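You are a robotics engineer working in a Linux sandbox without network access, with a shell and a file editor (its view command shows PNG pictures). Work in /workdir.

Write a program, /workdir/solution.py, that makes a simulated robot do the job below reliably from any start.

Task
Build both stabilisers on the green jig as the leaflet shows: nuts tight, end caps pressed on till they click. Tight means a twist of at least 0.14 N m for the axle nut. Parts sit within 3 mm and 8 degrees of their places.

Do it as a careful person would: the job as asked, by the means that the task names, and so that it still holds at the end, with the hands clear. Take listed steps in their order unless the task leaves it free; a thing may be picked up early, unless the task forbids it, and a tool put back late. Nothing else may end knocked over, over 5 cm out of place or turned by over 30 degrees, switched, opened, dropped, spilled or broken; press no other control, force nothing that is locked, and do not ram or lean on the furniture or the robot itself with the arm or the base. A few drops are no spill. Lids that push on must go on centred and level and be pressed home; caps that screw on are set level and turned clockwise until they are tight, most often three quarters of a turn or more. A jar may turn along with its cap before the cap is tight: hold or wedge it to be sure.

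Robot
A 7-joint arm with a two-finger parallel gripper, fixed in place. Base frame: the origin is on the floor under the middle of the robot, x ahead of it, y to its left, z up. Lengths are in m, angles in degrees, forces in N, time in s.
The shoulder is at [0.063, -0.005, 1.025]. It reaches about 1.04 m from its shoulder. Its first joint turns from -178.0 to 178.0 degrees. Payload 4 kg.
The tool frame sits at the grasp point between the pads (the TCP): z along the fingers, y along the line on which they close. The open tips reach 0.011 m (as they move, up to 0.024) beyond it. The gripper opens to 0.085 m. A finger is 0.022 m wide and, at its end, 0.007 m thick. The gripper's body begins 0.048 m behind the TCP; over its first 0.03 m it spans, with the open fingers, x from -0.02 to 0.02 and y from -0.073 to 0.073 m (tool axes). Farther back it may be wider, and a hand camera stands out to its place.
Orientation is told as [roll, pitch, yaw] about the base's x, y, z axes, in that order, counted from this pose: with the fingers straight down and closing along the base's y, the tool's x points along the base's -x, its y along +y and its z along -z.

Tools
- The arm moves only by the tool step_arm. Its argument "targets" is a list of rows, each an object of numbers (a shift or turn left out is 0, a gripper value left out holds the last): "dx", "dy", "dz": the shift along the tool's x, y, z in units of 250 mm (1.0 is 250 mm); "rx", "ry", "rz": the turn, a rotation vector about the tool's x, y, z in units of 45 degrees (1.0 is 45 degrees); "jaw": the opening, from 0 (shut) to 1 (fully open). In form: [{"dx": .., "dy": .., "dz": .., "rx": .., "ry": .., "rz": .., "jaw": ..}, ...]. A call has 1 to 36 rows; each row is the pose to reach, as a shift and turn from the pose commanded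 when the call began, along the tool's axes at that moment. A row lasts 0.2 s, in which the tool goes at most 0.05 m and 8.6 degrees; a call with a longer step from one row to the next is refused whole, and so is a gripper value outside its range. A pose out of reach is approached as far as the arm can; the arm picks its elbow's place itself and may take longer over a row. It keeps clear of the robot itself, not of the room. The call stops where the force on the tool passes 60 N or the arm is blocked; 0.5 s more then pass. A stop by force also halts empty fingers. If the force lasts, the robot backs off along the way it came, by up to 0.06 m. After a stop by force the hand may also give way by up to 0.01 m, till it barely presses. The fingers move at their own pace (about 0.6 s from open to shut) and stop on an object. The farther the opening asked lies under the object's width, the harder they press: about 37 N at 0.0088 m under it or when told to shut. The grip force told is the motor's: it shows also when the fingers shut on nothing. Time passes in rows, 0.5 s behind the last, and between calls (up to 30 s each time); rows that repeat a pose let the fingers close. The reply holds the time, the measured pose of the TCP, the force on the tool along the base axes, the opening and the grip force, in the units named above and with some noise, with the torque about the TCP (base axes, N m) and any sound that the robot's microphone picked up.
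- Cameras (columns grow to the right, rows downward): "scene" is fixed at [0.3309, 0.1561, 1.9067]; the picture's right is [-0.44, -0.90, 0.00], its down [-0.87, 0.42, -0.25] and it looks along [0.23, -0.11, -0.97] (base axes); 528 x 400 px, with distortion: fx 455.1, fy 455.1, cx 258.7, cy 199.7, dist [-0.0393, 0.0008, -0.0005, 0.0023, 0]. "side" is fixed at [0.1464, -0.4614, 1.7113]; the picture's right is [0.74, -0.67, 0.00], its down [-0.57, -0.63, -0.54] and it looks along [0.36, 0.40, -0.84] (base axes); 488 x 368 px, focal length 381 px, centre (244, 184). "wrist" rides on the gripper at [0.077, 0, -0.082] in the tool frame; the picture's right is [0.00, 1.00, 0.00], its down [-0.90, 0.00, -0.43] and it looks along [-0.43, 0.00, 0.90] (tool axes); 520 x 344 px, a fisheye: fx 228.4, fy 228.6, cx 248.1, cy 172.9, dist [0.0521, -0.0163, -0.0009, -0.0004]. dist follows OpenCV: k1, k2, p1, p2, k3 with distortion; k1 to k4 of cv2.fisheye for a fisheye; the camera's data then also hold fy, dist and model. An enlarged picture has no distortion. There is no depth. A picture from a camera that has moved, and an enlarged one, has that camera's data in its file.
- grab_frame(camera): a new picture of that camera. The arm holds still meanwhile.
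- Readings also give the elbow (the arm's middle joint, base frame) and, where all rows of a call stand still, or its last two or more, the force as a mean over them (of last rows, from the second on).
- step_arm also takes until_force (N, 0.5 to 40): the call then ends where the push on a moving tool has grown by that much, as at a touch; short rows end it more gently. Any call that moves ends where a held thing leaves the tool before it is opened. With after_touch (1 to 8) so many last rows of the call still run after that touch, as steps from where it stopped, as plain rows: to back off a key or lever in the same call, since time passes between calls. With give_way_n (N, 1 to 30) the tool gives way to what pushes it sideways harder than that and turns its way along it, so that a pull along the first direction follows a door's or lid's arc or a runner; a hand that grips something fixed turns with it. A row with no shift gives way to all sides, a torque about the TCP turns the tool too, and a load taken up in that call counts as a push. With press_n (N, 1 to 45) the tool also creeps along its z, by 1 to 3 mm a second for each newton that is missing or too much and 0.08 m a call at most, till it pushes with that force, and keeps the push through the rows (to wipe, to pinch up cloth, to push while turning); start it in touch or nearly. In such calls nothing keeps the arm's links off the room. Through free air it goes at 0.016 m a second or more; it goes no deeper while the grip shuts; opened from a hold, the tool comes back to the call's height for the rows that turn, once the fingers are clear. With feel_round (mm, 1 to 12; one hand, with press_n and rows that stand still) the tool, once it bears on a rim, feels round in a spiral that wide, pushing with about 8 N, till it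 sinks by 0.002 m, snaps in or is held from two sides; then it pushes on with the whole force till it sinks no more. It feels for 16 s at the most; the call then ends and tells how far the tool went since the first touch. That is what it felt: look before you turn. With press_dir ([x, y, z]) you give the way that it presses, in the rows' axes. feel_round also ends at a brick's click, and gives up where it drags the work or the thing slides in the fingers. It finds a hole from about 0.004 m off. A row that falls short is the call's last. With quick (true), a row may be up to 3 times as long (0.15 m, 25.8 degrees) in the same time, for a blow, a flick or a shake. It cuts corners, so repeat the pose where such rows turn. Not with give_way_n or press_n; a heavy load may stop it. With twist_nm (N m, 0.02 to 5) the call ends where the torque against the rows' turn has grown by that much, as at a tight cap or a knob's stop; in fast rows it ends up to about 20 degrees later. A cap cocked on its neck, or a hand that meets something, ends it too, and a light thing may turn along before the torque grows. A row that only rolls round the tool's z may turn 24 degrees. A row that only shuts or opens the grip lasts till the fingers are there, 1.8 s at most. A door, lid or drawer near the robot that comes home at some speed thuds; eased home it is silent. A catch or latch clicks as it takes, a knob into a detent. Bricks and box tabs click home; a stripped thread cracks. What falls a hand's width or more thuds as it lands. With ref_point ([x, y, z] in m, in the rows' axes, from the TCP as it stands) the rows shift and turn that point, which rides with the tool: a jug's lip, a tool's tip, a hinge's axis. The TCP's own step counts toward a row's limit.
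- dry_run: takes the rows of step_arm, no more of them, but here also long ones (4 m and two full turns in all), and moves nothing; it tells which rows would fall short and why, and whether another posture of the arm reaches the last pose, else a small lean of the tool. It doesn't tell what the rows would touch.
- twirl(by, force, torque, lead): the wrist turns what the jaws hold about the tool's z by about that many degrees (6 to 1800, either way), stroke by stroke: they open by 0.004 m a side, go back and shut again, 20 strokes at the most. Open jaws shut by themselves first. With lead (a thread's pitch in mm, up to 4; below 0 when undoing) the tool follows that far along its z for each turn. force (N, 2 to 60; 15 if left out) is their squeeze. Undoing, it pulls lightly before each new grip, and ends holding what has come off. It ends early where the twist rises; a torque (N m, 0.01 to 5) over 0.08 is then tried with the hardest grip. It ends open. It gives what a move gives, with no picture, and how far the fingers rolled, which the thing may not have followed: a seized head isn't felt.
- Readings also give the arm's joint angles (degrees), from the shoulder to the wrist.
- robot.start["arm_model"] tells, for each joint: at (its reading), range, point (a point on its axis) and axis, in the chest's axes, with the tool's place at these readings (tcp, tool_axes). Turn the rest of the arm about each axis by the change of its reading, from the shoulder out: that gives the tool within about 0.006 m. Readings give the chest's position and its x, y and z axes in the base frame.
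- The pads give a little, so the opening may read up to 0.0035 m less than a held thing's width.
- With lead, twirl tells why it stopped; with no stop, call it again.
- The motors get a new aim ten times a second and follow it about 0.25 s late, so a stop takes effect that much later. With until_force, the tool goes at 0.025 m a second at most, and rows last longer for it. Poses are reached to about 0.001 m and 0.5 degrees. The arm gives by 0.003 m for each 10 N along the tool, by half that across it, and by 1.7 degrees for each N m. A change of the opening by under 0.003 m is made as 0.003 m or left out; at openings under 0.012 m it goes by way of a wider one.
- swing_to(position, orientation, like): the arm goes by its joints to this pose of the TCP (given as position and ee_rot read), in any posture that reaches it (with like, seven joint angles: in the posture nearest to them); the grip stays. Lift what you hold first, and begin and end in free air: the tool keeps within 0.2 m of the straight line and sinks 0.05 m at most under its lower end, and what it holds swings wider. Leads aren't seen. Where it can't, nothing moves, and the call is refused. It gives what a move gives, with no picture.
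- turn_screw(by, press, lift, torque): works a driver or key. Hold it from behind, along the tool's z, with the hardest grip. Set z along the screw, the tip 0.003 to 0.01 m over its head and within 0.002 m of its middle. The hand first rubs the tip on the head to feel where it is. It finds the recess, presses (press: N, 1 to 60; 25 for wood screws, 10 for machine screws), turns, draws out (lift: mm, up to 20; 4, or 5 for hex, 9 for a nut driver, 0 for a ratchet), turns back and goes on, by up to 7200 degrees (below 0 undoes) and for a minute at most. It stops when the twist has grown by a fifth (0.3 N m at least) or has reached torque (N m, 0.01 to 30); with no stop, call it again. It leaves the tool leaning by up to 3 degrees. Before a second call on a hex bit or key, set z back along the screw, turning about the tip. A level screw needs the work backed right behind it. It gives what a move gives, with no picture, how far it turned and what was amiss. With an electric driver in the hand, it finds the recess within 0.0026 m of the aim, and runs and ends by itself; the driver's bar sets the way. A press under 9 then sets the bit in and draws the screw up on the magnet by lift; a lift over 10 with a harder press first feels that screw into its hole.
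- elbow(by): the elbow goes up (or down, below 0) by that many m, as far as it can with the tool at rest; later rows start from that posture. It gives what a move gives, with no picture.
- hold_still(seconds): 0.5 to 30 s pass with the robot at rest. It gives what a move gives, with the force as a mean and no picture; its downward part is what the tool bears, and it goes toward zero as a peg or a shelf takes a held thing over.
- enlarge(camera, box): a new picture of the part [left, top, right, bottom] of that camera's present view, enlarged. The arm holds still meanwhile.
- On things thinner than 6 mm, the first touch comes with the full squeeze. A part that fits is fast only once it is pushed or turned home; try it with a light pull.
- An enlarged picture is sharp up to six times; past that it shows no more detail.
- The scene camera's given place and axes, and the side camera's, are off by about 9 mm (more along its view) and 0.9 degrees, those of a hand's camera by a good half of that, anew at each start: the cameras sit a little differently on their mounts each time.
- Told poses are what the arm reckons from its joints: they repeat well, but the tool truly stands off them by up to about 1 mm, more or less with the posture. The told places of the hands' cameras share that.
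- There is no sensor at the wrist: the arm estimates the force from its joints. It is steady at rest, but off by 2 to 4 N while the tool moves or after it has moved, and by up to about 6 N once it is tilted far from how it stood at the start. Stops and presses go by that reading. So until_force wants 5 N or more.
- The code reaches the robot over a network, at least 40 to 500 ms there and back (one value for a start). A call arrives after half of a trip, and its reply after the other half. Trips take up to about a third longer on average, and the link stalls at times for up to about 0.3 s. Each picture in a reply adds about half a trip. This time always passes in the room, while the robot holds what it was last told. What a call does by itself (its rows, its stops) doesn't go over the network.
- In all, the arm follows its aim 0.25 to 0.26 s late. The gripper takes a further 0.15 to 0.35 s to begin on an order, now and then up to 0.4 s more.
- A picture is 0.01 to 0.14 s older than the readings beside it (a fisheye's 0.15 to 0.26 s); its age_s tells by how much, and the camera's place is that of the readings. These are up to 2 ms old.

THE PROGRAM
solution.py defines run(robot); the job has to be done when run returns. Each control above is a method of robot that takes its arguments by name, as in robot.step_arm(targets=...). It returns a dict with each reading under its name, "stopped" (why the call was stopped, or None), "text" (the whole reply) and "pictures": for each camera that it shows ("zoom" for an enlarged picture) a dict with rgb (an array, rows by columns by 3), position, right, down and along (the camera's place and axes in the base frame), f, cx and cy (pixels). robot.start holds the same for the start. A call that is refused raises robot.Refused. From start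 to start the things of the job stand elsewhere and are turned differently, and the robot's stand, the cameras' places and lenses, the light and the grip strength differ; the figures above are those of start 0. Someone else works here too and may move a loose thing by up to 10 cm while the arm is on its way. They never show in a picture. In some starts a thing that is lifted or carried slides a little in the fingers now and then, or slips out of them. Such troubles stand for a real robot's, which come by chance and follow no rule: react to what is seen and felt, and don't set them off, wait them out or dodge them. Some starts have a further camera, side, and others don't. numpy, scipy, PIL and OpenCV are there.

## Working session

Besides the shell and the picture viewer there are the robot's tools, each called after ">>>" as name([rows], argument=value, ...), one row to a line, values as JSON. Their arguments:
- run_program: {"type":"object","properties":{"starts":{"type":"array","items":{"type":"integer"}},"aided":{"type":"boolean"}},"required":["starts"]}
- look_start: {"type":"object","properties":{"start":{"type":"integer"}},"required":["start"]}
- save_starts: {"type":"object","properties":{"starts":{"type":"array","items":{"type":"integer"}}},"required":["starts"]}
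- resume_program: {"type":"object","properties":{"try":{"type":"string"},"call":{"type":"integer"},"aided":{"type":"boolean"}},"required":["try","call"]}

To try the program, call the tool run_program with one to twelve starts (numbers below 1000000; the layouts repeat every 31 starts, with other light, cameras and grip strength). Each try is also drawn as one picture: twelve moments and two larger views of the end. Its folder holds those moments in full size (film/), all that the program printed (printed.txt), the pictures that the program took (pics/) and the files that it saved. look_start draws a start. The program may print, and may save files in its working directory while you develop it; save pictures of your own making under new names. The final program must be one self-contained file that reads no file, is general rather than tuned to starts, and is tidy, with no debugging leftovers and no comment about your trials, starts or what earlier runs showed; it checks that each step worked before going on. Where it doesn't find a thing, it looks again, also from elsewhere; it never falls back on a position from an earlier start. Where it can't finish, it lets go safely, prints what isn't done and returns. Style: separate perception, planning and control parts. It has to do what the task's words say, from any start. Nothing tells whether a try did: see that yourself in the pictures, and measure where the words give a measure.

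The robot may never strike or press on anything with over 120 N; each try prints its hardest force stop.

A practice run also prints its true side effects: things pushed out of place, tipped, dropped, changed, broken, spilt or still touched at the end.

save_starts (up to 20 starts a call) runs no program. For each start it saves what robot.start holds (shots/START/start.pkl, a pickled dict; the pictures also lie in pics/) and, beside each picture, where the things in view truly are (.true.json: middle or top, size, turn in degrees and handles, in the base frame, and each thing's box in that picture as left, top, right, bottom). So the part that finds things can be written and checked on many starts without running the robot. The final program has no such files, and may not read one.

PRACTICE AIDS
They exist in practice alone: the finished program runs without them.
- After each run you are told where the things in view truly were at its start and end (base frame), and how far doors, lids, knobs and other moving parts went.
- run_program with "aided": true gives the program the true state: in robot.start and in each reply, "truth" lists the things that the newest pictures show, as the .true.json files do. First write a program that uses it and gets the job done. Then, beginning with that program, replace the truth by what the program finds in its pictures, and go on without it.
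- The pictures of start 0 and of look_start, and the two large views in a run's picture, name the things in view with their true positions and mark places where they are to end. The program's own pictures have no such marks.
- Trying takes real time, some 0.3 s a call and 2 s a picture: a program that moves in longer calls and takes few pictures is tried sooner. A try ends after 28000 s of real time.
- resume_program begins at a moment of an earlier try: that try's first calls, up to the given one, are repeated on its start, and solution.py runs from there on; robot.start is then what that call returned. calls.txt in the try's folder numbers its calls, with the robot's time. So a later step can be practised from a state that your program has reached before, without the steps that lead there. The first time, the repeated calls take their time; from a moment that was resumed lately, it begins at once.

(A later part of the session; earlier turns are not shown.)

```bash
cd /workdir && cat src/44_find.py
```

```text
SURE, DOUBTFUL = 0.6, 0.36  # scores of a fit above which it is trusted and below which it is not used
score_of = operator.attrgetter("score")


def disc(size):
    return cv2.getStructuringElement(cv2.MORPH_ELLIPSE, (int(size) | 1,) * 2)


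def find_jig(view):
    """The jig's pose, first from the size of a green patch and then from its edges, or None."""
    mask = view.masks["green"].astype(np.uint8)
    mask = cv2.morphologyEx(mask, cv2.MORPH_OPEN, np.ones((3, 3), np.uint8))
    best, found = 0.4, None
    for contour in cv2.findContours(mask, cv2.RETR_EXTERNAL, cv2.CHAIN_APPROX_NONE)[0]:
        size = int(np.sqrt(cv2.contourArea(contour)) / 4)
        if size < 12:
            continue
        patch = cv2.morphologyEx(cv2.fillPoly(np.zeros_like(mask), [contour], 1), cv2.MORPH_OPEN, disc(size))
        if not patch.any():
            continue
        flat = view.on_plane(np.argwhere(patch)[:, ::-1], view.eye - UP) - view.eye
        centre, sides, angle = cv2.minAreaRect(flat[:, :2].astype(np.float32))
        depth = np.sqrt(np.prod((JIG.high - JIG.low)[:2]) / np.prod(sides))
        yaw = angle + 90 * (sides[1] > sides[0])
        guesses = [shift(*(view.eye + depth * scale * np.r_[centre, -1])) @ turn("z", yaw + half + extra)
                   for scale in (0.97, 1, 1.03, 1.06, 1.09) for half in (0, 180) for extra in (-3, 0, 3)]
        pose = max((slide([view], JIG, guess, 30, 3) for guess in guesses), key=first)[1]
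        share, pose = refine([view], JIG, pose, (20, 20, 20, 0, 0, 5), reach=6)
        if share > best:
            best, found = share, pose
    return found


def find_board(views, jig, side):
    """The kit board on this side of the jig, as its shape and pose, or None."""
    shape, middle = board_shape(side), jig @ shift(side * 330, -110, BOARD_HEIGHT - PLATE_HEIGHT)
    views = [view for view in views if view.shows(view.project(placed(middle, shape.hull))).mean() > 0.05]
    guesses = [slide(views, shape, middle @ turn("z", yaw), 70, 2.5) for yaw in np.arange(-18, 18.1, 1.5)]
    fits = [refine(views, shape, pose, (9, 9, 0, 0, 0, 3), reach=3) for _, pose in sorted(guesses, key=first)[-4:]]
    share, pose = max(fits, key=first)
    return (shape, pose) if share > 0.15 else None


@functools.cache
def resting_poses(kind, upright):
    """The ways that a part may rest on the origin, either upright or not. Each comes once for
    every point along the part's spine; these points are given too."""
    def spread(tilts, yaws, spins=(0,)):
        return [turn("z", yaw) @ turn("y", tilt) @ turn("z", spin)
                for tilt, yaw, spin in itertools.product(tilts, yaws, spins)]

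    spine = [kind.shape.middle]
    if kind is BRACKET:
        spine = [(0, y, np.interp(y, (32, 93), (2, 62))) for y in range(-6, 140, 8)]
        rests = [(0, 0)] if upright else [(0, -10), (0, -19), (0, -28), (0, 10), (90, 0), (-90, 0), (180, -28)]
        turns = [turn("z", yaw) @ turn("y", roll) @ turn("x", pitch) for yaw in range(0, 360, 3) for roll, pitch in rests]
    elif kind is BOLT:
        spine = [(0, 0, z) for z in range(8, 88, 7)]
        turns = spread([0], [0]) if upright else spread([7, 14, 22, 30, 40, 50, 60, 72, 85, 95], range(0, 360, 4))
    elif kind is WHEEL:
        spine = [(0, 0, 30)]
        turns = spread([0], [0]) + spread([10], range(0, 360, 60)) if upright else spread([22, 164], range(0, 360, 30))
    elif upright:
        turns = spread([0, 180] if kind is CAP else [0], [0], range(0, kind.period or 1, 12))
    elif kind is CAP:
        turns = spread([90, 104], range(0, 360, 15)) + spread([30, 150], range(0, 360, 30))
    else:
        spins = range(0, kind.period or 1, 30)
        turns = spread([90], range(0, 180, 15)) + spread([25, 55], range(0, 360, 30), spins)
    poses = []
    for pose in turns:
        points = placed(pose, kind.shape.hull)
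        lowest = points[:, 2].min()
        poses.append(shift(*-points[points[:, 2] < lowest + 1, :2].mean(0), -lowest) @ pose)
    return np.repeat(poses, len(spine), axis=0), np.vstack([placed(pose, spine) for pose in poses])


class Search:
    """Looks for parts in one view: patches of their colour suggest them, and their edges decide."""

    def __init__(self, view, ground, bench):
        self.view, self.ground, self.bench = view, ground, bench
        self.middle = view.on_plane(np.array(view.rgb.shape[1::-1]) / 2, bench * UP)
        self.explained = np.zeros(view.rgb.shape[:2], np.uint8)
        self._patches = {}

    def explain(self, part):
        """No other part is sought where this one shows."""
        view, shape = self.view, part.kind.shape
        for solid in shape.solids:
            pixels = view.project(placed(part.pose, solid.edges(1e4 * UP, 3)[0]))
            cv2.fillConvexPoly(self.explained, cv2.convexHull(np.round(pixels).astype(np.int32)), 1)

    def patches(self, colour):
        """The mask of the patches too wide for a part, and the thickest pixels of the others."""
        if colour not in self._patches:
            mask, cell = self.view.masks[colour], 1.5
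            scale = self.view.pixel_size(self.middle) / cell
            small = cv2.resize(mask.astype(np.uint8), None, fx=scale, fy=scale, interpolation=cv2.INTER_AREA)
            wide = cv2.morphologyEx(cv2.morphologyEx(small, cv2.MORPH_CLOSE, disc(3)), cv2.MORPH_OPEN, disc(44 / cell))
            filled = cv2.morphologyEx(small & ~wide, cv2.MORPH_CLOSE, disc(13 / cell))
            heat = cv2.GaussianBlur(filled.astype(np.float32), (0, 0), 5 / cell, borderType=cv2.BORDER_CONSTANT)
            peaks = (heat >= cv2.dilate(heat, disc(15 / cell))) & (heat > 0.3)
            seeds = (cv2.connectedComponentsWithStats(peaks.astype(np.uint8))[3][1:] + 0.5) / scale - 0.5
            self._patches[colour] = cv2.resize(wide, mask.shape[::-1]) > 0, seeds[self.view.shows(seeds)]
        return self._patches[colour]

    def is_open(self, seed):
        return not self.explained[int(seed[1]), int(seed[0])]

    def seeds(self, kind):
        seeds = []
        for colour in STEEL if kind.colours[0] in STEEL else kind.colours[:1]:
            seeds += [seed for seed in self.patches(colour)[1] if self.is_open(seed) and
                      all(norm(seed - other) * self.view.pixel_size(self.middle) > 3 for other in seeds)]
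        return seeds

    def likeness(self, kind, pose):
        """How well the part's silhouette and the patch of its colours cover each other."""
        view = self.view
        inside = view.silhouette(kind.shape, pose)
        around = cv2.dilate(inside, view.brush(7, pose[:3, 3])) > inside
        coloured = np.any([view.masks[colour] for colour in kind.colours], axis=0)
        spill = (around & coloured & ~self.patches(kind.colours[0])[0] & (self.explained == 0)).sum()
        share = (inside & coloured).sum() / (inside.sum() + 0.5 * spill + 1)
        return share ** 0.6 if kind is BUSH else share  # much of a bush mirrors the wood

    def guesses(self, kind, seed, upright):
        """The resting poses at the seed that cover the most of the part's colours."""
        view, shape = self.view, kind.shape
        poses, marks = resting_poses(kind, upright)
        feet = np.array([view.on_plane(seed, marks + (self.bench + level) * UP) - marks
                         for level in (PLATE_HEIGHT, BOARD_HEIGHT, 0)])
        misfits = [np.abs(self.ground.heights(foot, 2 if kind is WASHER else -5) - foot[:, 2]) // 2 for foot in feet]
        poses = poses.copy()
        poses[:, :3, 3] += feet[np.argmin(misfits, axis=0), np.arange(len(poses))]
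        chosen = np.linspace(0, len(shape.points) - 1, 150).astype(int)
        turns = poses[:, :3, :3].transpose(0, 2, 1)
        pixels = view.project(shape.points[chosen] @ turns + poses[:, None, :3, 3]).astype(np.float32)
        facing = np.maximum(-(turns @ unit(view.rays(seed))) @ shape.normals[chosen].T, 0)
        coloured = np.any([view.masks[colour] for colour in kind.colours], axis=0)
        worth = np.where(self.patches(kind.colours[0])[0], 0, 2 * coloured - 1).astype(np.float32)
        cover = (facing * cv2.remap(worth, pixels[..., 0], pixels[..., 1], cv2.INTER_NEAREST)).sum(1)
        return poses[np.argsort(-cover)[:12 if upright else 60]]

    def fitted(self, kind, guess, upright):
        view, shape = self.view, kind.shape
        tilt = 8 * (kind is WHEEL or not upright)
        share, pose = refine([view], shape, guess, (3, 3, shape.radius / 25, tilt, tilt, 8), reach=1 + shape.radius / 25)
        shown = view.shows(view.project(placed(pose, shape.points))).mean()
        return Part(kind, pose, share * np.sqrt(self.likeness(kind, pose) * shown))

    def candidates(self, kind, upright):
        """(part, seed) pairs for the open patches that may be such a part."""
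        grain = 0.6 + kind.shape.radius / 90
        for seed in self.seeds(kind):
            matches = [slide([self.view], kind.shape, guess, 7, grain) for guess in self.guesses(kind, seed, upright)]
            for match, pose in sorted(matches, key=first)[-1 if upright else -3:]:
                if match > 0.2:
                    yield self.fitted(kind, pose, upright), seed


def find_parts(views, scene, wanted=None):
    """The parts that the views show besides the known ones; wanted tells how many of each kind at most."""
    ground = scene.ground()
    searches = [Search(view, ground, scene.bench) for view in views]
    for search, part in itertools.product(searches, scene.loose + scene.fitted):
        search.explain(part)
    wanted, found, pool = Counter(wanted or scene.missing()), [], []
    large, small = [WHEEL, BRACKET], [BOLT, BUSH, WASHER, SPACER, NUT, CAP]
    for kinds, upright, least in [(large, True, 0.45), (small, True, 0.45), (large + small, False, 0.3)]:
        pool += [(part, search, seed) for kind in kinds if wanted[kind] for search in searches
                 for part, seed in search.candidates(kind, upright)]
        for part, search, seed in sorted(pool, key=lambda entry: -entry[0].score):
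            if (part.score > least and wanted[part.kind] and search.is_open(seed)
                    and not any(map(part.coincides_with, scene.loose + scene.fitted + found))):
                found.append(part)
                wanted[part.kind] -= 1
                for other in searches:
                    other.explain(part)
    return found


def pinpoint(views, part):
    """The part fitted afresh to views from several sides, scored by the view that agrees least."""
    kind, shape = part.kind, part.kind.shape
    grain = 0.5 + shape.radius / 80

    def matched(pose, heights):
        return max((slide(views, shape, raised(pose, z), 7 + 0.4 * abs(z), grain) for z in heights), key=first)

    def turned(pose, axis, angles):
        pivot = shift(*placed(pose, shape.middle)) @ turn("z", heading(pose[:3, 2]))
        return [pivot @ turn(axis, angle) @ inverse(pivot) @ pose for angle in angles]

    def fitted(pose):
        pose = refine(views, shape, pose, (3, 3, 3, 8, 8, 8), reach=3 * grain)[1]
        upright = np.radians(tilt_of(pose)) * shape.radius < 1.1
        if kind is BOLT:
            pose = turned_to_head(views, pose)
        slack = (2, 2, 2, 0, 0, 4) if upright else (2, 2, 2, 4, 4, 4)
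        pose = refine(views, shape, levelled(pose) if upright else pose, slack, reach=1.5 * grain)[1]
        # The arm's reckoning differs a little between the views, so each may shift the part by itself.
        return Part(kind, pose, min(refine([view], shape, pose, (0.3, 0.3, 0, 0, 0, 0))[0] for view in views))

    def best(guesses):
        return max(map(fitted, guesses), key=score_of)

    def leading(matches):
        return [pose for _, pose in sorted(matches, key=first)[-6:]]

    flips = turned(part.pose, "y", (0, 180) if kind is CAP else (0,))
    guesses = [matched(pose, range(-24, 43, 3))[1] for pose in flips]
    if tilt_of(part.pose) > 3:
        angles = np.arange(-7, 8) * min(150 / shape.radius, 6)
        headed = leading(matched(pose, [0]) for pose in turned(guesses[0], "z", angles))[-1]
        guesses += leading(matched(pose, range(-12, 13, 3)) for pose in turned(headed, "y", angles))
    fit = best(guesses)
    if fit.score < SURE and kind.is_small:
        rests = [shift(*(part.middle - middle)) @ pose
                 for upright in (True, False) for pose, middle in zip(*resting_poses(kind, upright))]
        fit = best([fit.pose] + leading(matched(pose, range(-6, 7, 3)) for pose in rests))
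    return fit


def find_held(view, kind, expected):
    """The part in the fingers, where it may have slid or swivelled from its expected pose.
    One view tells a swivel poorly, so a fit counts for less the more of it it needs."""
    shape, axes = kind.shape, view.tool[:3, :3]
    pads = frame(axes, placed(expected, (0, *np.mean(kind.grip, axis=0))))
    step, grain, reach = min(150 / shape.radius, 8), 0.5 + shape.radius / 80, min(shape.radius, 45)
    sideways = unit(np.cross(axes[:, 1], UP))
    plane = np.array([sideways * 7 / reach, np.cross(axes[:, 1], sideways)])

    def matched(swivel):
        pose = pads @ turn("y", swivel) @ inverse(pads) @ expected
        spins = (0, 15, 30, -15) if kind is NUT else (0,)
        return max((slide([view], shape, pose @ turn("z", spin), reach, grain, plane) for spin in spins), key=first)

    def fitted(pose):
        share, pose = refine([view], shape, pose, (2, 0.5, 2, 0.5, 2, 0.5), axes, 2 * grain)
        return Part(kind, pose, share)

    def merit(fit):
        swivel, travel = angle_between(fit.pose[:3, 2], expected[:3, 2]), fit.middle - placed(expected, shape.middle)
        return fit.score - min(swivel / 70 + norm(travel) / 90, 0.17)

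    swivelled = sorted(map(matched, np.arange(-(40 // step), 40 // step + 1) * step), key=first)[-4:]
    return max(map(fitted, [expected, matched(0)[1]] + [pose for _, pose in swivelled]), key=merit)


def find_on_bolt(view, kind, seat, top):
    """The part as it best fits the view anywhere from its seat up to this far above it."""
    spins = range(0, 60, 10) if kind is NUT else (0,)
    grain = 0.4 + kind.shape.radius / 100
    pose = max((slide([view], kind.shape, raised(seat, z) @ turn("z", spin), 1, grain)
                for z in np.arange(-1, top, 1.5 * grain) for spin in spins), key=first)[1]
    return Part(kind, *refine([view], kind.shape, pose, (0.3, 0.3, 2, 2, 2, 4))[::-1])


def coverage(views, colours, points, size):
    """For each point, the greatest share that these colours have of a square round it in any view."""
    shares = np.zeros(len(points))
    for view in views:
        side = len(view.brush(size, view.on_plane(view.centre, points[0])))
        mask = np.any([view.masks[colour] for colour in colours], axis=0)
        share, pixels = cv2.blur(mask.astype(np.float32), (side, side)), view.project(points)
        shown = view.shows(pixels, side / 3)
        shares[shown] = np.maximum(shares[shown], share[tuple(pixels[shown].astype(int).T[::-1])])
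    return shares


def chart(views, jig):
    """Places on the bench with nothing but wood round them, and places taken up by strange things."""
    def grid(step, height):
        return placed(jig, list(itertools.product(range(-640, 641, step), range(-220, 161, step), [height])))

    spots, clutter = grid(20, -PLATE_HEIGHT), grid(8, 0)
    return (spots[coverage(views, ("wood",), spots, 90) > 0.85],
            clutter[coverage(views, ("wood", "green", "steel", "black"), clutter, 40) < 0.5])
```

```bash
cd /workdir && cat src/65_cell.py src/70_job.py
```

```text
class Mishap(Exception):
    """Something went wrong that another try may mend."""


class GiveUp(Exception):
    """The job cannot be finished."""


class Cell:
    """The arm, its camera and what is known of the scene, with the ways to get about and look round."""

    def __init__(self, robot):
        self.arm = Arm(robot)
        self.camera = Camera(robot, self.arm)
        self.scene = Scene()
        self.reach = Reach(robot.start)
        self.planner = Planner(self.reach, self.scene)
        self.held = None  # the grasp of the part in the fingers
        self.lost_at = None  # where a part was last known to be before it went missing

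    def check_hold(self):
        if self.held and self.arm.opening < self.held.least:
            name, self.held, self.lost_at = self.held.kind.name, None, self.arm.pose[:3, 3]
            raise Mishap(f"the {name} slipped out of the fingers")

    def travel(self, goal):
        arm, held = self.arm, self.held
        if goal is None:
            raise Mishap("a pose is out of reach")
        if abs(arm.joints[2]) > 50:
            arm.raise_elbow()
        load = placed(held.part, held.kind.shape.hull[::10]) if held else np.zeros((0, 3))
        for _ in range(3):
            path = self.planner.route(arm.aim, arm.joints[-1], goal, arm.opening if held else FULL_OPENING, load)
            arrived = arm.follow(path, step=30 if held else 45, opening=None if held else FULL_OPENING)
            self.check_hold()
            if arrived:
                return
            self.unwind()
        raise Mishap("the arm was held up on its way")

    def unwind(self):
        """Go up to a high place in the arm's plainest posture."""
        arm, reach = self.arm, self.reach
        arm.rise(max(reach.shoulder[2] - arm.aim[2, 3], 1))
        bearing = reach.bearing(arm.pose[:3, 3])
        arm.swing_to(reach.pose_at((bearing, 400, 310, 0, -25, 0)), like=(bearing, 14, 0, 94, 0, 47, 0))
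        self.check_hold()

    def view_from(self, point, distance, roll=0.0, lean=-20.0):
        self.travel(self.planner.viewpoint(self.camera.mount, point, distance, roll, lean))

    def find_jig(self):
        self.unwind()
        for bearing in (5, 40, -30, 75, -65, 22, -12):
            self.travel(self.reach.pose_at((bearing, 400, 330, 0, -32, 0)))
            ahead = placed(self.arm.pose @ self.camera.mount, (0, -20, 400))
            self.scene.jig = find_jig(self.camera.look(ahead, 500))
            if self.scene.jig is not None:
                return
        raise GiveUp("the jig was not found")

    def sight_sockets(self):
        sockets, sightings = [self.scene.jig @ shift(x, y) for x, y in SOCKETS], []
        for number, distance, roll, lean in [(0, 200, 80, 0), (0, 200, 0, -30), (0, 280, -80, -10),
                                             (1, 200, -80, 0), (1, 280, 0, 0), (1, 200, 80, -25)]:
            self.view_from(sockets[number][:3, 3], distance, roll, lean)
            for seen in (number,) if roll else (0, 1):
                view = self.camera.look(sockets[seen][:3, 3], 40)
                pose = slide([view], SOCKET, sockets[seen], 24, 1)[1]
                share, pose = refine([view], SOCKET, pose, (9, 9, 9, 1, 1, 5), reach=2)
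                if share > 0.5:
                    sightings.append((view, seen, pose))
        return sightings

    def calibrate(self):
        """Measure the sockets, the camera's true place and its colour cast."""
        scene, camera = self.scene, self.camera
        for _ in range(3):
            self.find_jig()
            sightings = self.sight_sockets()
            if len(sightings) < 5:
                continue
            correction, sockets, misfit = calibrate(sightings)
            if misfit > 0.5:
                continue
            camera.correction, camera.gains = camera.correction @ correction, camera.gains * white_balance(sightings)
            scene.jig = np.mean(sockets, axis=0) @ shift(y=-SOCKETS[0][1])
            scene.stations = [Station(name, socket, raised(socket, TIP_HEIGHT))
                              for name, socket in zip(STATION_NAMES, sockets)]
            if len(sightings) >= 7:
                return
        raise GiveUp("the jig's sockets could not be measured")

    def photograph(self, x, ys, lean=-15.0):
        """Pictures of the bench at these places in the jig's frame, from one viewpoint."""
        jig = self.scene.jig
        points = placed(jig, [(x, y, -PLATE_HEIGHT) for y in ys])
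        middle = points.mean(0)
        self.view_from(middle, 400, wrapped(heading(jig[:3, 1]) - self.reach.bearing(middle)), lean)
        return [self.camera.look(point, 130) for point in points]

    def take_stock(self, views):
        """Find afresh the loose parts that these views should show."""
        scene = self.scene

        def in_view(part):
            points = placed(part.pose, part.kind.shape.hull[::20])
            return np.any([view.shows(view.project(points)) for view in views], axis=0).mean() > 0.9

        scene.loose = [part for part in scene.loose if not in_view(part)]
        scene.loose += find_parts(views, scene)

    def survey(self, attempt=0):
        """Look over the whole bench; each further attempt does so from other viewpoints."""
        scene = self.scene
        start, ys, lean = [(540, (-180, 10), -15), (450, (-200, -20, 160), -40), (600, (-170, 20), 10)][attempt]
        views = [view for x in np.linspace(start, -start, 7) for view in self.photograph(x, ys, lean)]
        if len(scene.boards) < 2:
            scene.boards = list(filter(None, (find_board(views, scene.jig, side) for side in (-1, 1))))
            scene.spots, scene.clutter = chart(views, scene.jig)
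        self.take_stock(views)

    def choose(self, kind, station):
        """A loose part of this kind for the station; it is searched for if need be."""
        scene = self.scene
        if self.lost_at is not None:
            (x, y, _), self.lost_at = placed(inverse(scene.jig), self.lost_at), None
            self.take_stock(self.photograph(x, (y - 50, y + 50)))
        for attempt in range(4):
            parts = [part for part in scene.loose if part.kind is kind]
            if parts:
                return min(parts, key=lambda part: norm(part.middle - station.tip[:3, 3]) + 1000 * part.failures)
            if attempt < 3:
                self.survey(attempt)
        raise GiveUp(f"no loose {kind.name} was found")


# ======================================================================================
# Control: handling the parts
# ======================================================================================

class Handler(Cell):
    """Picks parts up and sets them down."""

    def look_at(self, part):
        return self.camera.look(part.middle, part.kind.shape.radius + 15)

    def examine(self, part):
        """Measure the part from the side and then from above its grasp, where the hand stays.
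        Tells whether it lies about as was thought."""
        scene, planner, shape = self.scene, self.planner, part.kind.shape
        grasp = planner.grasp(part)
        roll = self.reach.coordinates(grasp.tool)[5] if grasp else 0
        self.view_from(part.middle, 190 + shape.radius, roll - np.copysign(70, roll), 0)
        views = [self.look_at(part)]
        if grasp:
            gap = planner.hand_gap(scene.terrain(), grasp.tool, FULL_OPENING, FULL_OPENING, margin=18)
            self.travel(raised(grasp.tool, max(55 + 0.6 * shape.radius, 26 - gap)))
        else:
            self.view_from(part.middle, 190 + shape.radius)
        views.append(self.look_at(part))
        scene.loose.remove(part)
        for view in views:
            view.screens += [(other.kind.shape, other.pose) for other in scene.loose + scene.fitted
                             if norm(other.middle - part.middle) < 2 * other.kind.shape.radius]
        fit = pinpoint(views, part)
        if fit.score < SURE:
            others = find_parts(views, scene, {part.kind: 1})
            fit = max([fit] + [pinpoint(views, other) for other in others], key=score_of)
        if fit.score < DOUBTFUL:
            self.lost_at = part.middle
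            raise Mishap(f"the {part.kind.name} is no longer where it was seen")
        alike = norm(fit.middle - part.middle) < 15 and angle_between(fit.pose[:3, 2], part.pose[:3, 2]) < 25
        part.pose = fit.pose
        scene.loose = [other for other in scene.loose if not part.coincides_with(other)] + [part]
        return alike

    def make_room(self, part):
        """Move the part's nearest loose neighbour out of the way, if there is one that can be taken."""
        neighbours = [other for other in self.scene.loose if other is not part
                      and norm(other.middle - part.middle) < other.kind.shape.radius + 45 and self.planner.grasp(other)]
        if neighbours:
            self.pick(min(neighbours, key=lambda other: norm(other.middle - part.middle)))
            self.set_down()

    def pick(self, part):
        arm, name = self.arm, part.kind.name
        for _ in range(3):
            if self.examine(part):
                break
        part.failures += 1
        grasp = self.planner.grasp(part)
        if grasp is None:
            self.make_room(part)
            self.lost_at = part.middle
            raise Mishap(f"the fingers have no room round the {name}")
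        above = raised(grasp.tool, max(arm.aim[2, 3] - grasp.tool[2, 3], 55))
        if norm(motion_values(inverse(arm.aim) @ above)) > 8:
            self.travel(above)
        arm.move(above, opening=grasp.opening, rest=3)
        if arm.ease(raised(grasp.tool, 12)):
            arm.ease(grasp.tool)
        if arm.stopped:
            self.planner.bumps.append(grasp.tool)
            arm.rise(1)
        if arm.pose[2, 3] < grasp.tool[2, 3] + 3.5:
            arm.set_jaws(grasp.closing)
        if not grasp.least < arm.opening < grasp.width + 3:
            self.lost_at = part.middle
            self.let_go(grasp.opening)
            raise Mishap(f"the fingers missed the {name}")
        # The pads centre the part between them, but it keeps its place along them.
        grasp.part = small_motion(motion_values(inverse(arm.pose) @ grasp.tool) * (1, 0, 1, 0, 1, 0)) @ grasp.part
        self.held = grasp
        self.scene.loose.remove(part)
        arm.rise(30, step=10)
        self.check_hold()

    def measure_hold(self, also=()):
        """See how the held part sits in the fingers. Gives the view, which takes in these points too."""
        held, shape = self.held, self.held.kind.shape
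        points = np.array([placed(self.arm.pose @ held.part, shape.middle), *also])
        views = [self.camera.look(points.mean(0), shape.radius + 16)]
        self.check_hold()
        fit = find_held(views[0], held.kind, views[0].tool @ held.part)
        if held.kind is BOLT:
            views.append(self.camera.look(fit.pose[:3, 3], 15))
            fit.pose = turned_to_head(views[1:], fit.pose)
        if fit.score > DOUBTFUL:
            held.part = inverse(views[0].tool) @ fit.pose
        views[-1].screens.append((shape, fit.pose))
        return views[-1]

    def let_go(self, opening):
        self.arm.set_jaws(opening)
        self.held = None
        self.arm.rise(60, step=15)

    def set_down(self):
        """Leave the held part on a free spot, from where it can be taken with a better grasp."""
        for last in (False, True):
            tool, part = self.planner.set_down(self.held) or (None, None)
            if tool is None:
                raise GiveUp(f"there is no place to set the {self.held.kind.name} down")
            self.travel(raised(tool, 35))
            if not last:
                self.measure_hold()
        if not self.arm.ease(raised(tool, -0.5), touching=True):
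            self.check_hold()
            self.arm.rise(1)
        self.let_go(self.held.width + 14)
        self.scene.loose.append(part)

    def stand_down(self):
        """Empty the hand, as gently as can still be done, and lift it clear."""
        with contextlib.suppress(Mishap, GiveUp, self.arm.robot.Refused):
            if self.held:
                self.set_down()
        if self.held:
            self.arm.ease(raised(self.arm.aim, self.scene.bench - self.arm.aim[2, 3]))
            self.let_go(self.held.opening)
        self.arm.rise(80)


class Builder(Handler):
    """Fits parts on the jig."""

    def fetch(self, kind, station):
        """Get a part of this kind into the fingers in such a way that it can be fitted."""
        part = self.choose(kind, station)
        for _ in range(4):
            self.pick(part)
            if self.held.allows_fitting():
                return
            self.set_down()
            part = self.scene.loose[-1]
        raise Mishap(f"the {kind.name} could not be stood upright")

    def track_tip(self, station, view, reach):
        """Measure the top of the station's bolt, which has some play."""
        pose = slide([view], BOLT_TIP, station.tip, reach, 0.4)[1]
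        share, pose = refine([view], BOLT_TIP, pose, (2, 2, 0, 0, 0, 0))
        if share > 0.3 and norm((pose - station.socket)[:2, 3]) < 3:
            station.tip = pose

    def hover(self, station, height, rim):
        """Hold the part above the station and measure both. Gives the tool's pose for the seated part."""
        kind = self.held.kind

        def delivery():
            tool = self.planner.delivery(self.held, station.seat(height))
            if tool is None:
                raise Mishap(f"the {kind.name} cannot be fitted as it is held")
            return tool

        tool = delivery()
        seat = tool @ self.held.part
        self.travel(raised(tool, rim - height + 30))
        view = self.measure_hold([station.tip[:3, 3]] if kind.is_small else ())
        if not self.held.allows_fitting(12):
            raise Mishap(f"the {kind.name} has swivelled in the fingers")
        if kind is BOLT:
            share, socket = refine([view], SOCKET, station.socket, (1, 1, 0, 0, 0, 0))
            if share > 0.5:
                station.tip = raised(socket, TIP_HEIGHT)
        elif kind is not WHEEL:
            self.track_tip(station, view, 0.8)
        if kind in (BOLT, BRACKET):
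            axes = seat[:3, :3]
        else:
            axes = levelled(tool @ self.held.part)[:3, :3]
        return frame(axes, station.seat(height)[:3, 3]) @ inverse(self.held.part)

    def enter(self, at_rim):
        """Take the part just past a rim, wiggling it if it bears on that. Tells whether it went in."""
        arm, kind = self.arm, self.held.kind
        for height in (9, 2):
            if arm.aim[2, 3] > at_rim[2, 3] + height and not arm.ease(raised(at_rim, height)):
                self.check_hold()
                if arm.pose[2, 3] > at_rim[2, 3] + 4:
                    return False
        arm.move(raised(at_rim, -4.5), step=1.1, rest=1, touching=True)
        radii = {BOLT: (0.5, 0.8, 1.4, 2.0, 0.5), WHEEL: (0.8, 1.7, 2.4, 3.0, 3.5)}.get(kind, (0.4, 1.1, 1.8, 2.5))
        twists = {BOLT: (3, 6, 6, 8), BRACKET: (0.7, 1.2, 2)}.get(kind, itertools.repeat(0))
        for inner, outer, twist in zip(radii, radii[1:], twists):
            self.check_hold()
            if arm.pose[2, 3] > at_rim[2, 3] - 3.4:
                arm.wiggle((at_rim @ self.held.part)[:3, 3], (inner, outer), twist)
        return arm.pose[2, 3] < at_rim[2, 3] - 3.4

    def place(self, station, height):
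        """Put the held part on the station's bolt, or the bolt into its socket."""
        arm, held = self.arm, self.held
        rims = {BOLT: [SOCKET_HEIGHT], WHEEL: [TIP_HEIGHT, height + BUSH.height],
                BRACKET: [TIP_HEIGHT, PIN_TOP - BRACKET_RISE]}.get(held.kind, [TIP_HEIGHT])
        for _ in range(3):
            tool = self.hover(station, height, rims[0])
            arm.move(raised(tool, max(rims[0] - height + 20, arm.aim[2, 3] - tool[2, 3] - 10)), step=10)
            if all(self.enter(raised(tool, rim - height)) for rim in rims):
                break
            arm.move(raised(tool, rims[0] - height + 30), step=5)
        else:
            raise Mishap(f"the {held.kind.name} would not go on")
        gap = self.planner.hand_gap(self.scene.terrain(), tool, held.width + 5, held.width + 12)
        if not arm.ease(raised(tool, np.clip(1 - gap, 0, rims[-1] - height - 4.5)), touching=True):
            arm.rise(0.5, touching=True)
        self.let_go(held.width + 12)

    def over_bolt(self, station, height, yaws=range(0, 360, 20)):
        """The easiest pose with the tool pointing down the bolt and its TCP this high above the plate."""
        poses = [shift(*station.seat(height)[:3, 3]) @ leaning(yaw, 0) for yaw in yaws]
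        return min(poses, key=self.reach.strain)

    def inspect(self, kind, height, station):
        """Look at the station. Gives the part on it and how far that stands above its seat."""
        seat = station.seat(height)
        self.travel(self.over_bolt(station, TIP_HEIGHT + 50 + 0.5 * kind.shape.radius))
        points = np.array([placed(seat, kind.shape.middle), station.tip[:3, 3]])
        view = self.camera.look(points.mean(0), kind.shape.radius + 0.3 * norm(points[1] - points[0]) + 8)
        if kind is not CAP:
            self.track_tip(station, view, 3)
        if kind is not BOLT:
            view.screens.append((BOLT.shape, station.seat(TIP_HEIGHT - BOLT.height)))
        part = find_on_bolt(view, kind, seat, (SOCKET_HEIGHT if kind is BOLT else TIP_HEIGHT - height) + 2)
        proud = part.pose[2, 3] - seat[2, 3]
        if part.score < 0.38:
            station.served, self.lost_at = False, seat[:3, 3] if self.lost_at is None else self.lost_at
            raise Mishap(f"the {kind.name} is not on the jig")
        if proud > {BUSH: 9, NUT: 15, CAP: 9}.get(kind, 4.5):
            station.served = False
            self.scene.loose.append(part)
            raise Mishap(f"the {kind.name} is stuck above its seat")
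        return part, proud

    def run_down(self, nut, height, station, torque):
        """Screw the nut down and tighten it. Tells whether the twist rose to this torque."""
        arm = self.arm
        flats = heading(nut.pose[:3, 0]) + np.arange(30, 360, 60)
        grip = self.over_bolt(station, height + tip_reach(NUT.width) + 2.5, flats)
        to_go = nut.pose[2, 3] - station.seat(height)[2, 3]

        def twirl(lift, angle, limit):
            arm.ease(frame(swing(arm.aim[:3, 2], -UP) @ arm.aim[:3, :3], grip[:3, 3] + np.clip(lift, 0, 4) * UP))
            return arm.twirl(angle, limit)

        self.travel(raised(grip, 45))
        arm.set_jaws(NUT.width + 12)
        for count in range(4):
            snug = twirl(to_go - 3.5 * count - 1, 1800, torque)
            if arm.stopped:
                break
        for _ in range(2 * snug):
            twirl(0, 30, FINAL_TORQUE)
        self.let_go(NUT.width + 12)
        return snug

    def tighten(self, nut, height, station):
        for torque in SNUG_TORQUES:
            snug = self.run_down(nut, height, station, torque)
            nut, proud = self.inspect(NUT, height, station)
            if snug and proud < 4:
                return
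        raise GiveUp(f"the {station.name} nut could not be tightened")

    def click(self, height, station):
        """Press the cap home with the shut fingers."""
        arm = self.arm
        for force in (28, 36, 44):
            home = self.over_bolt(station, height + CAP.height + tip_reach(0))
            self.travel(raised(home, 35))
            arm.set_jaws(0)
            arm.ease(raised(home, -1))
            arm.press(force)
            arm.rise(35, step=15)
            self.inspect(CAP, height, station)
            if arm.clicks:
                return
        raise GiveUp(f"the {station.name} cap did not click home")

    def fit(self, kind, height, station):
        if not station.served:
            self.fetch(kind, station)
            station.served, self.arm.clicks = True, 0
            self.place(station, height)
        part, _ = self.inspect(kind, height, station)
        if kind is NUT:
            self.tighten(part, height, station)
        elif kind is CAP:
            self.click(height, station)
        self.scene.fitted.append(Part(kind, station.seat(height)))
        station.served, self.lost_at = False, None


# ======================================================================================
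# The job
# ======================================================================================

def persist(builder, action, *arguments, tries=12):
    """Do the action, beginning it again after each mishap."""
    for _ in range(tries):
        try:
            if builder.held:
                builder.set_down()
            return action(*arguments)
        except (Mishap, builder.arm.robot.Refused) as mishap:
            print(f"Trying again: {mishap}.")
    raise GiveUp("too many tries went wrong")


def run(robot):
    builder = Builder(robot)
    todo = [(kind, height, number) for kind, height in STEPS for number in range(len(SOCKETS))]
    try:
        persist(builder, builder.calibrate)
        persist(builder, builder.survey)
        while todo:
            kind, height, number = todo[0]
            persist(builder, builder.fit, kind, height, builder.scene.stations[number])
            todo.pop(0)
        print("Both stabilisers are built.")
    except GiveUp as reason:
        print(f"Stopped, because {reason}.")
        print("Not done:", ", ".join(f"{STATION_NAMES[number]} {kind.name}" for kind, _, number in todo))
    builder.stand_down()
```

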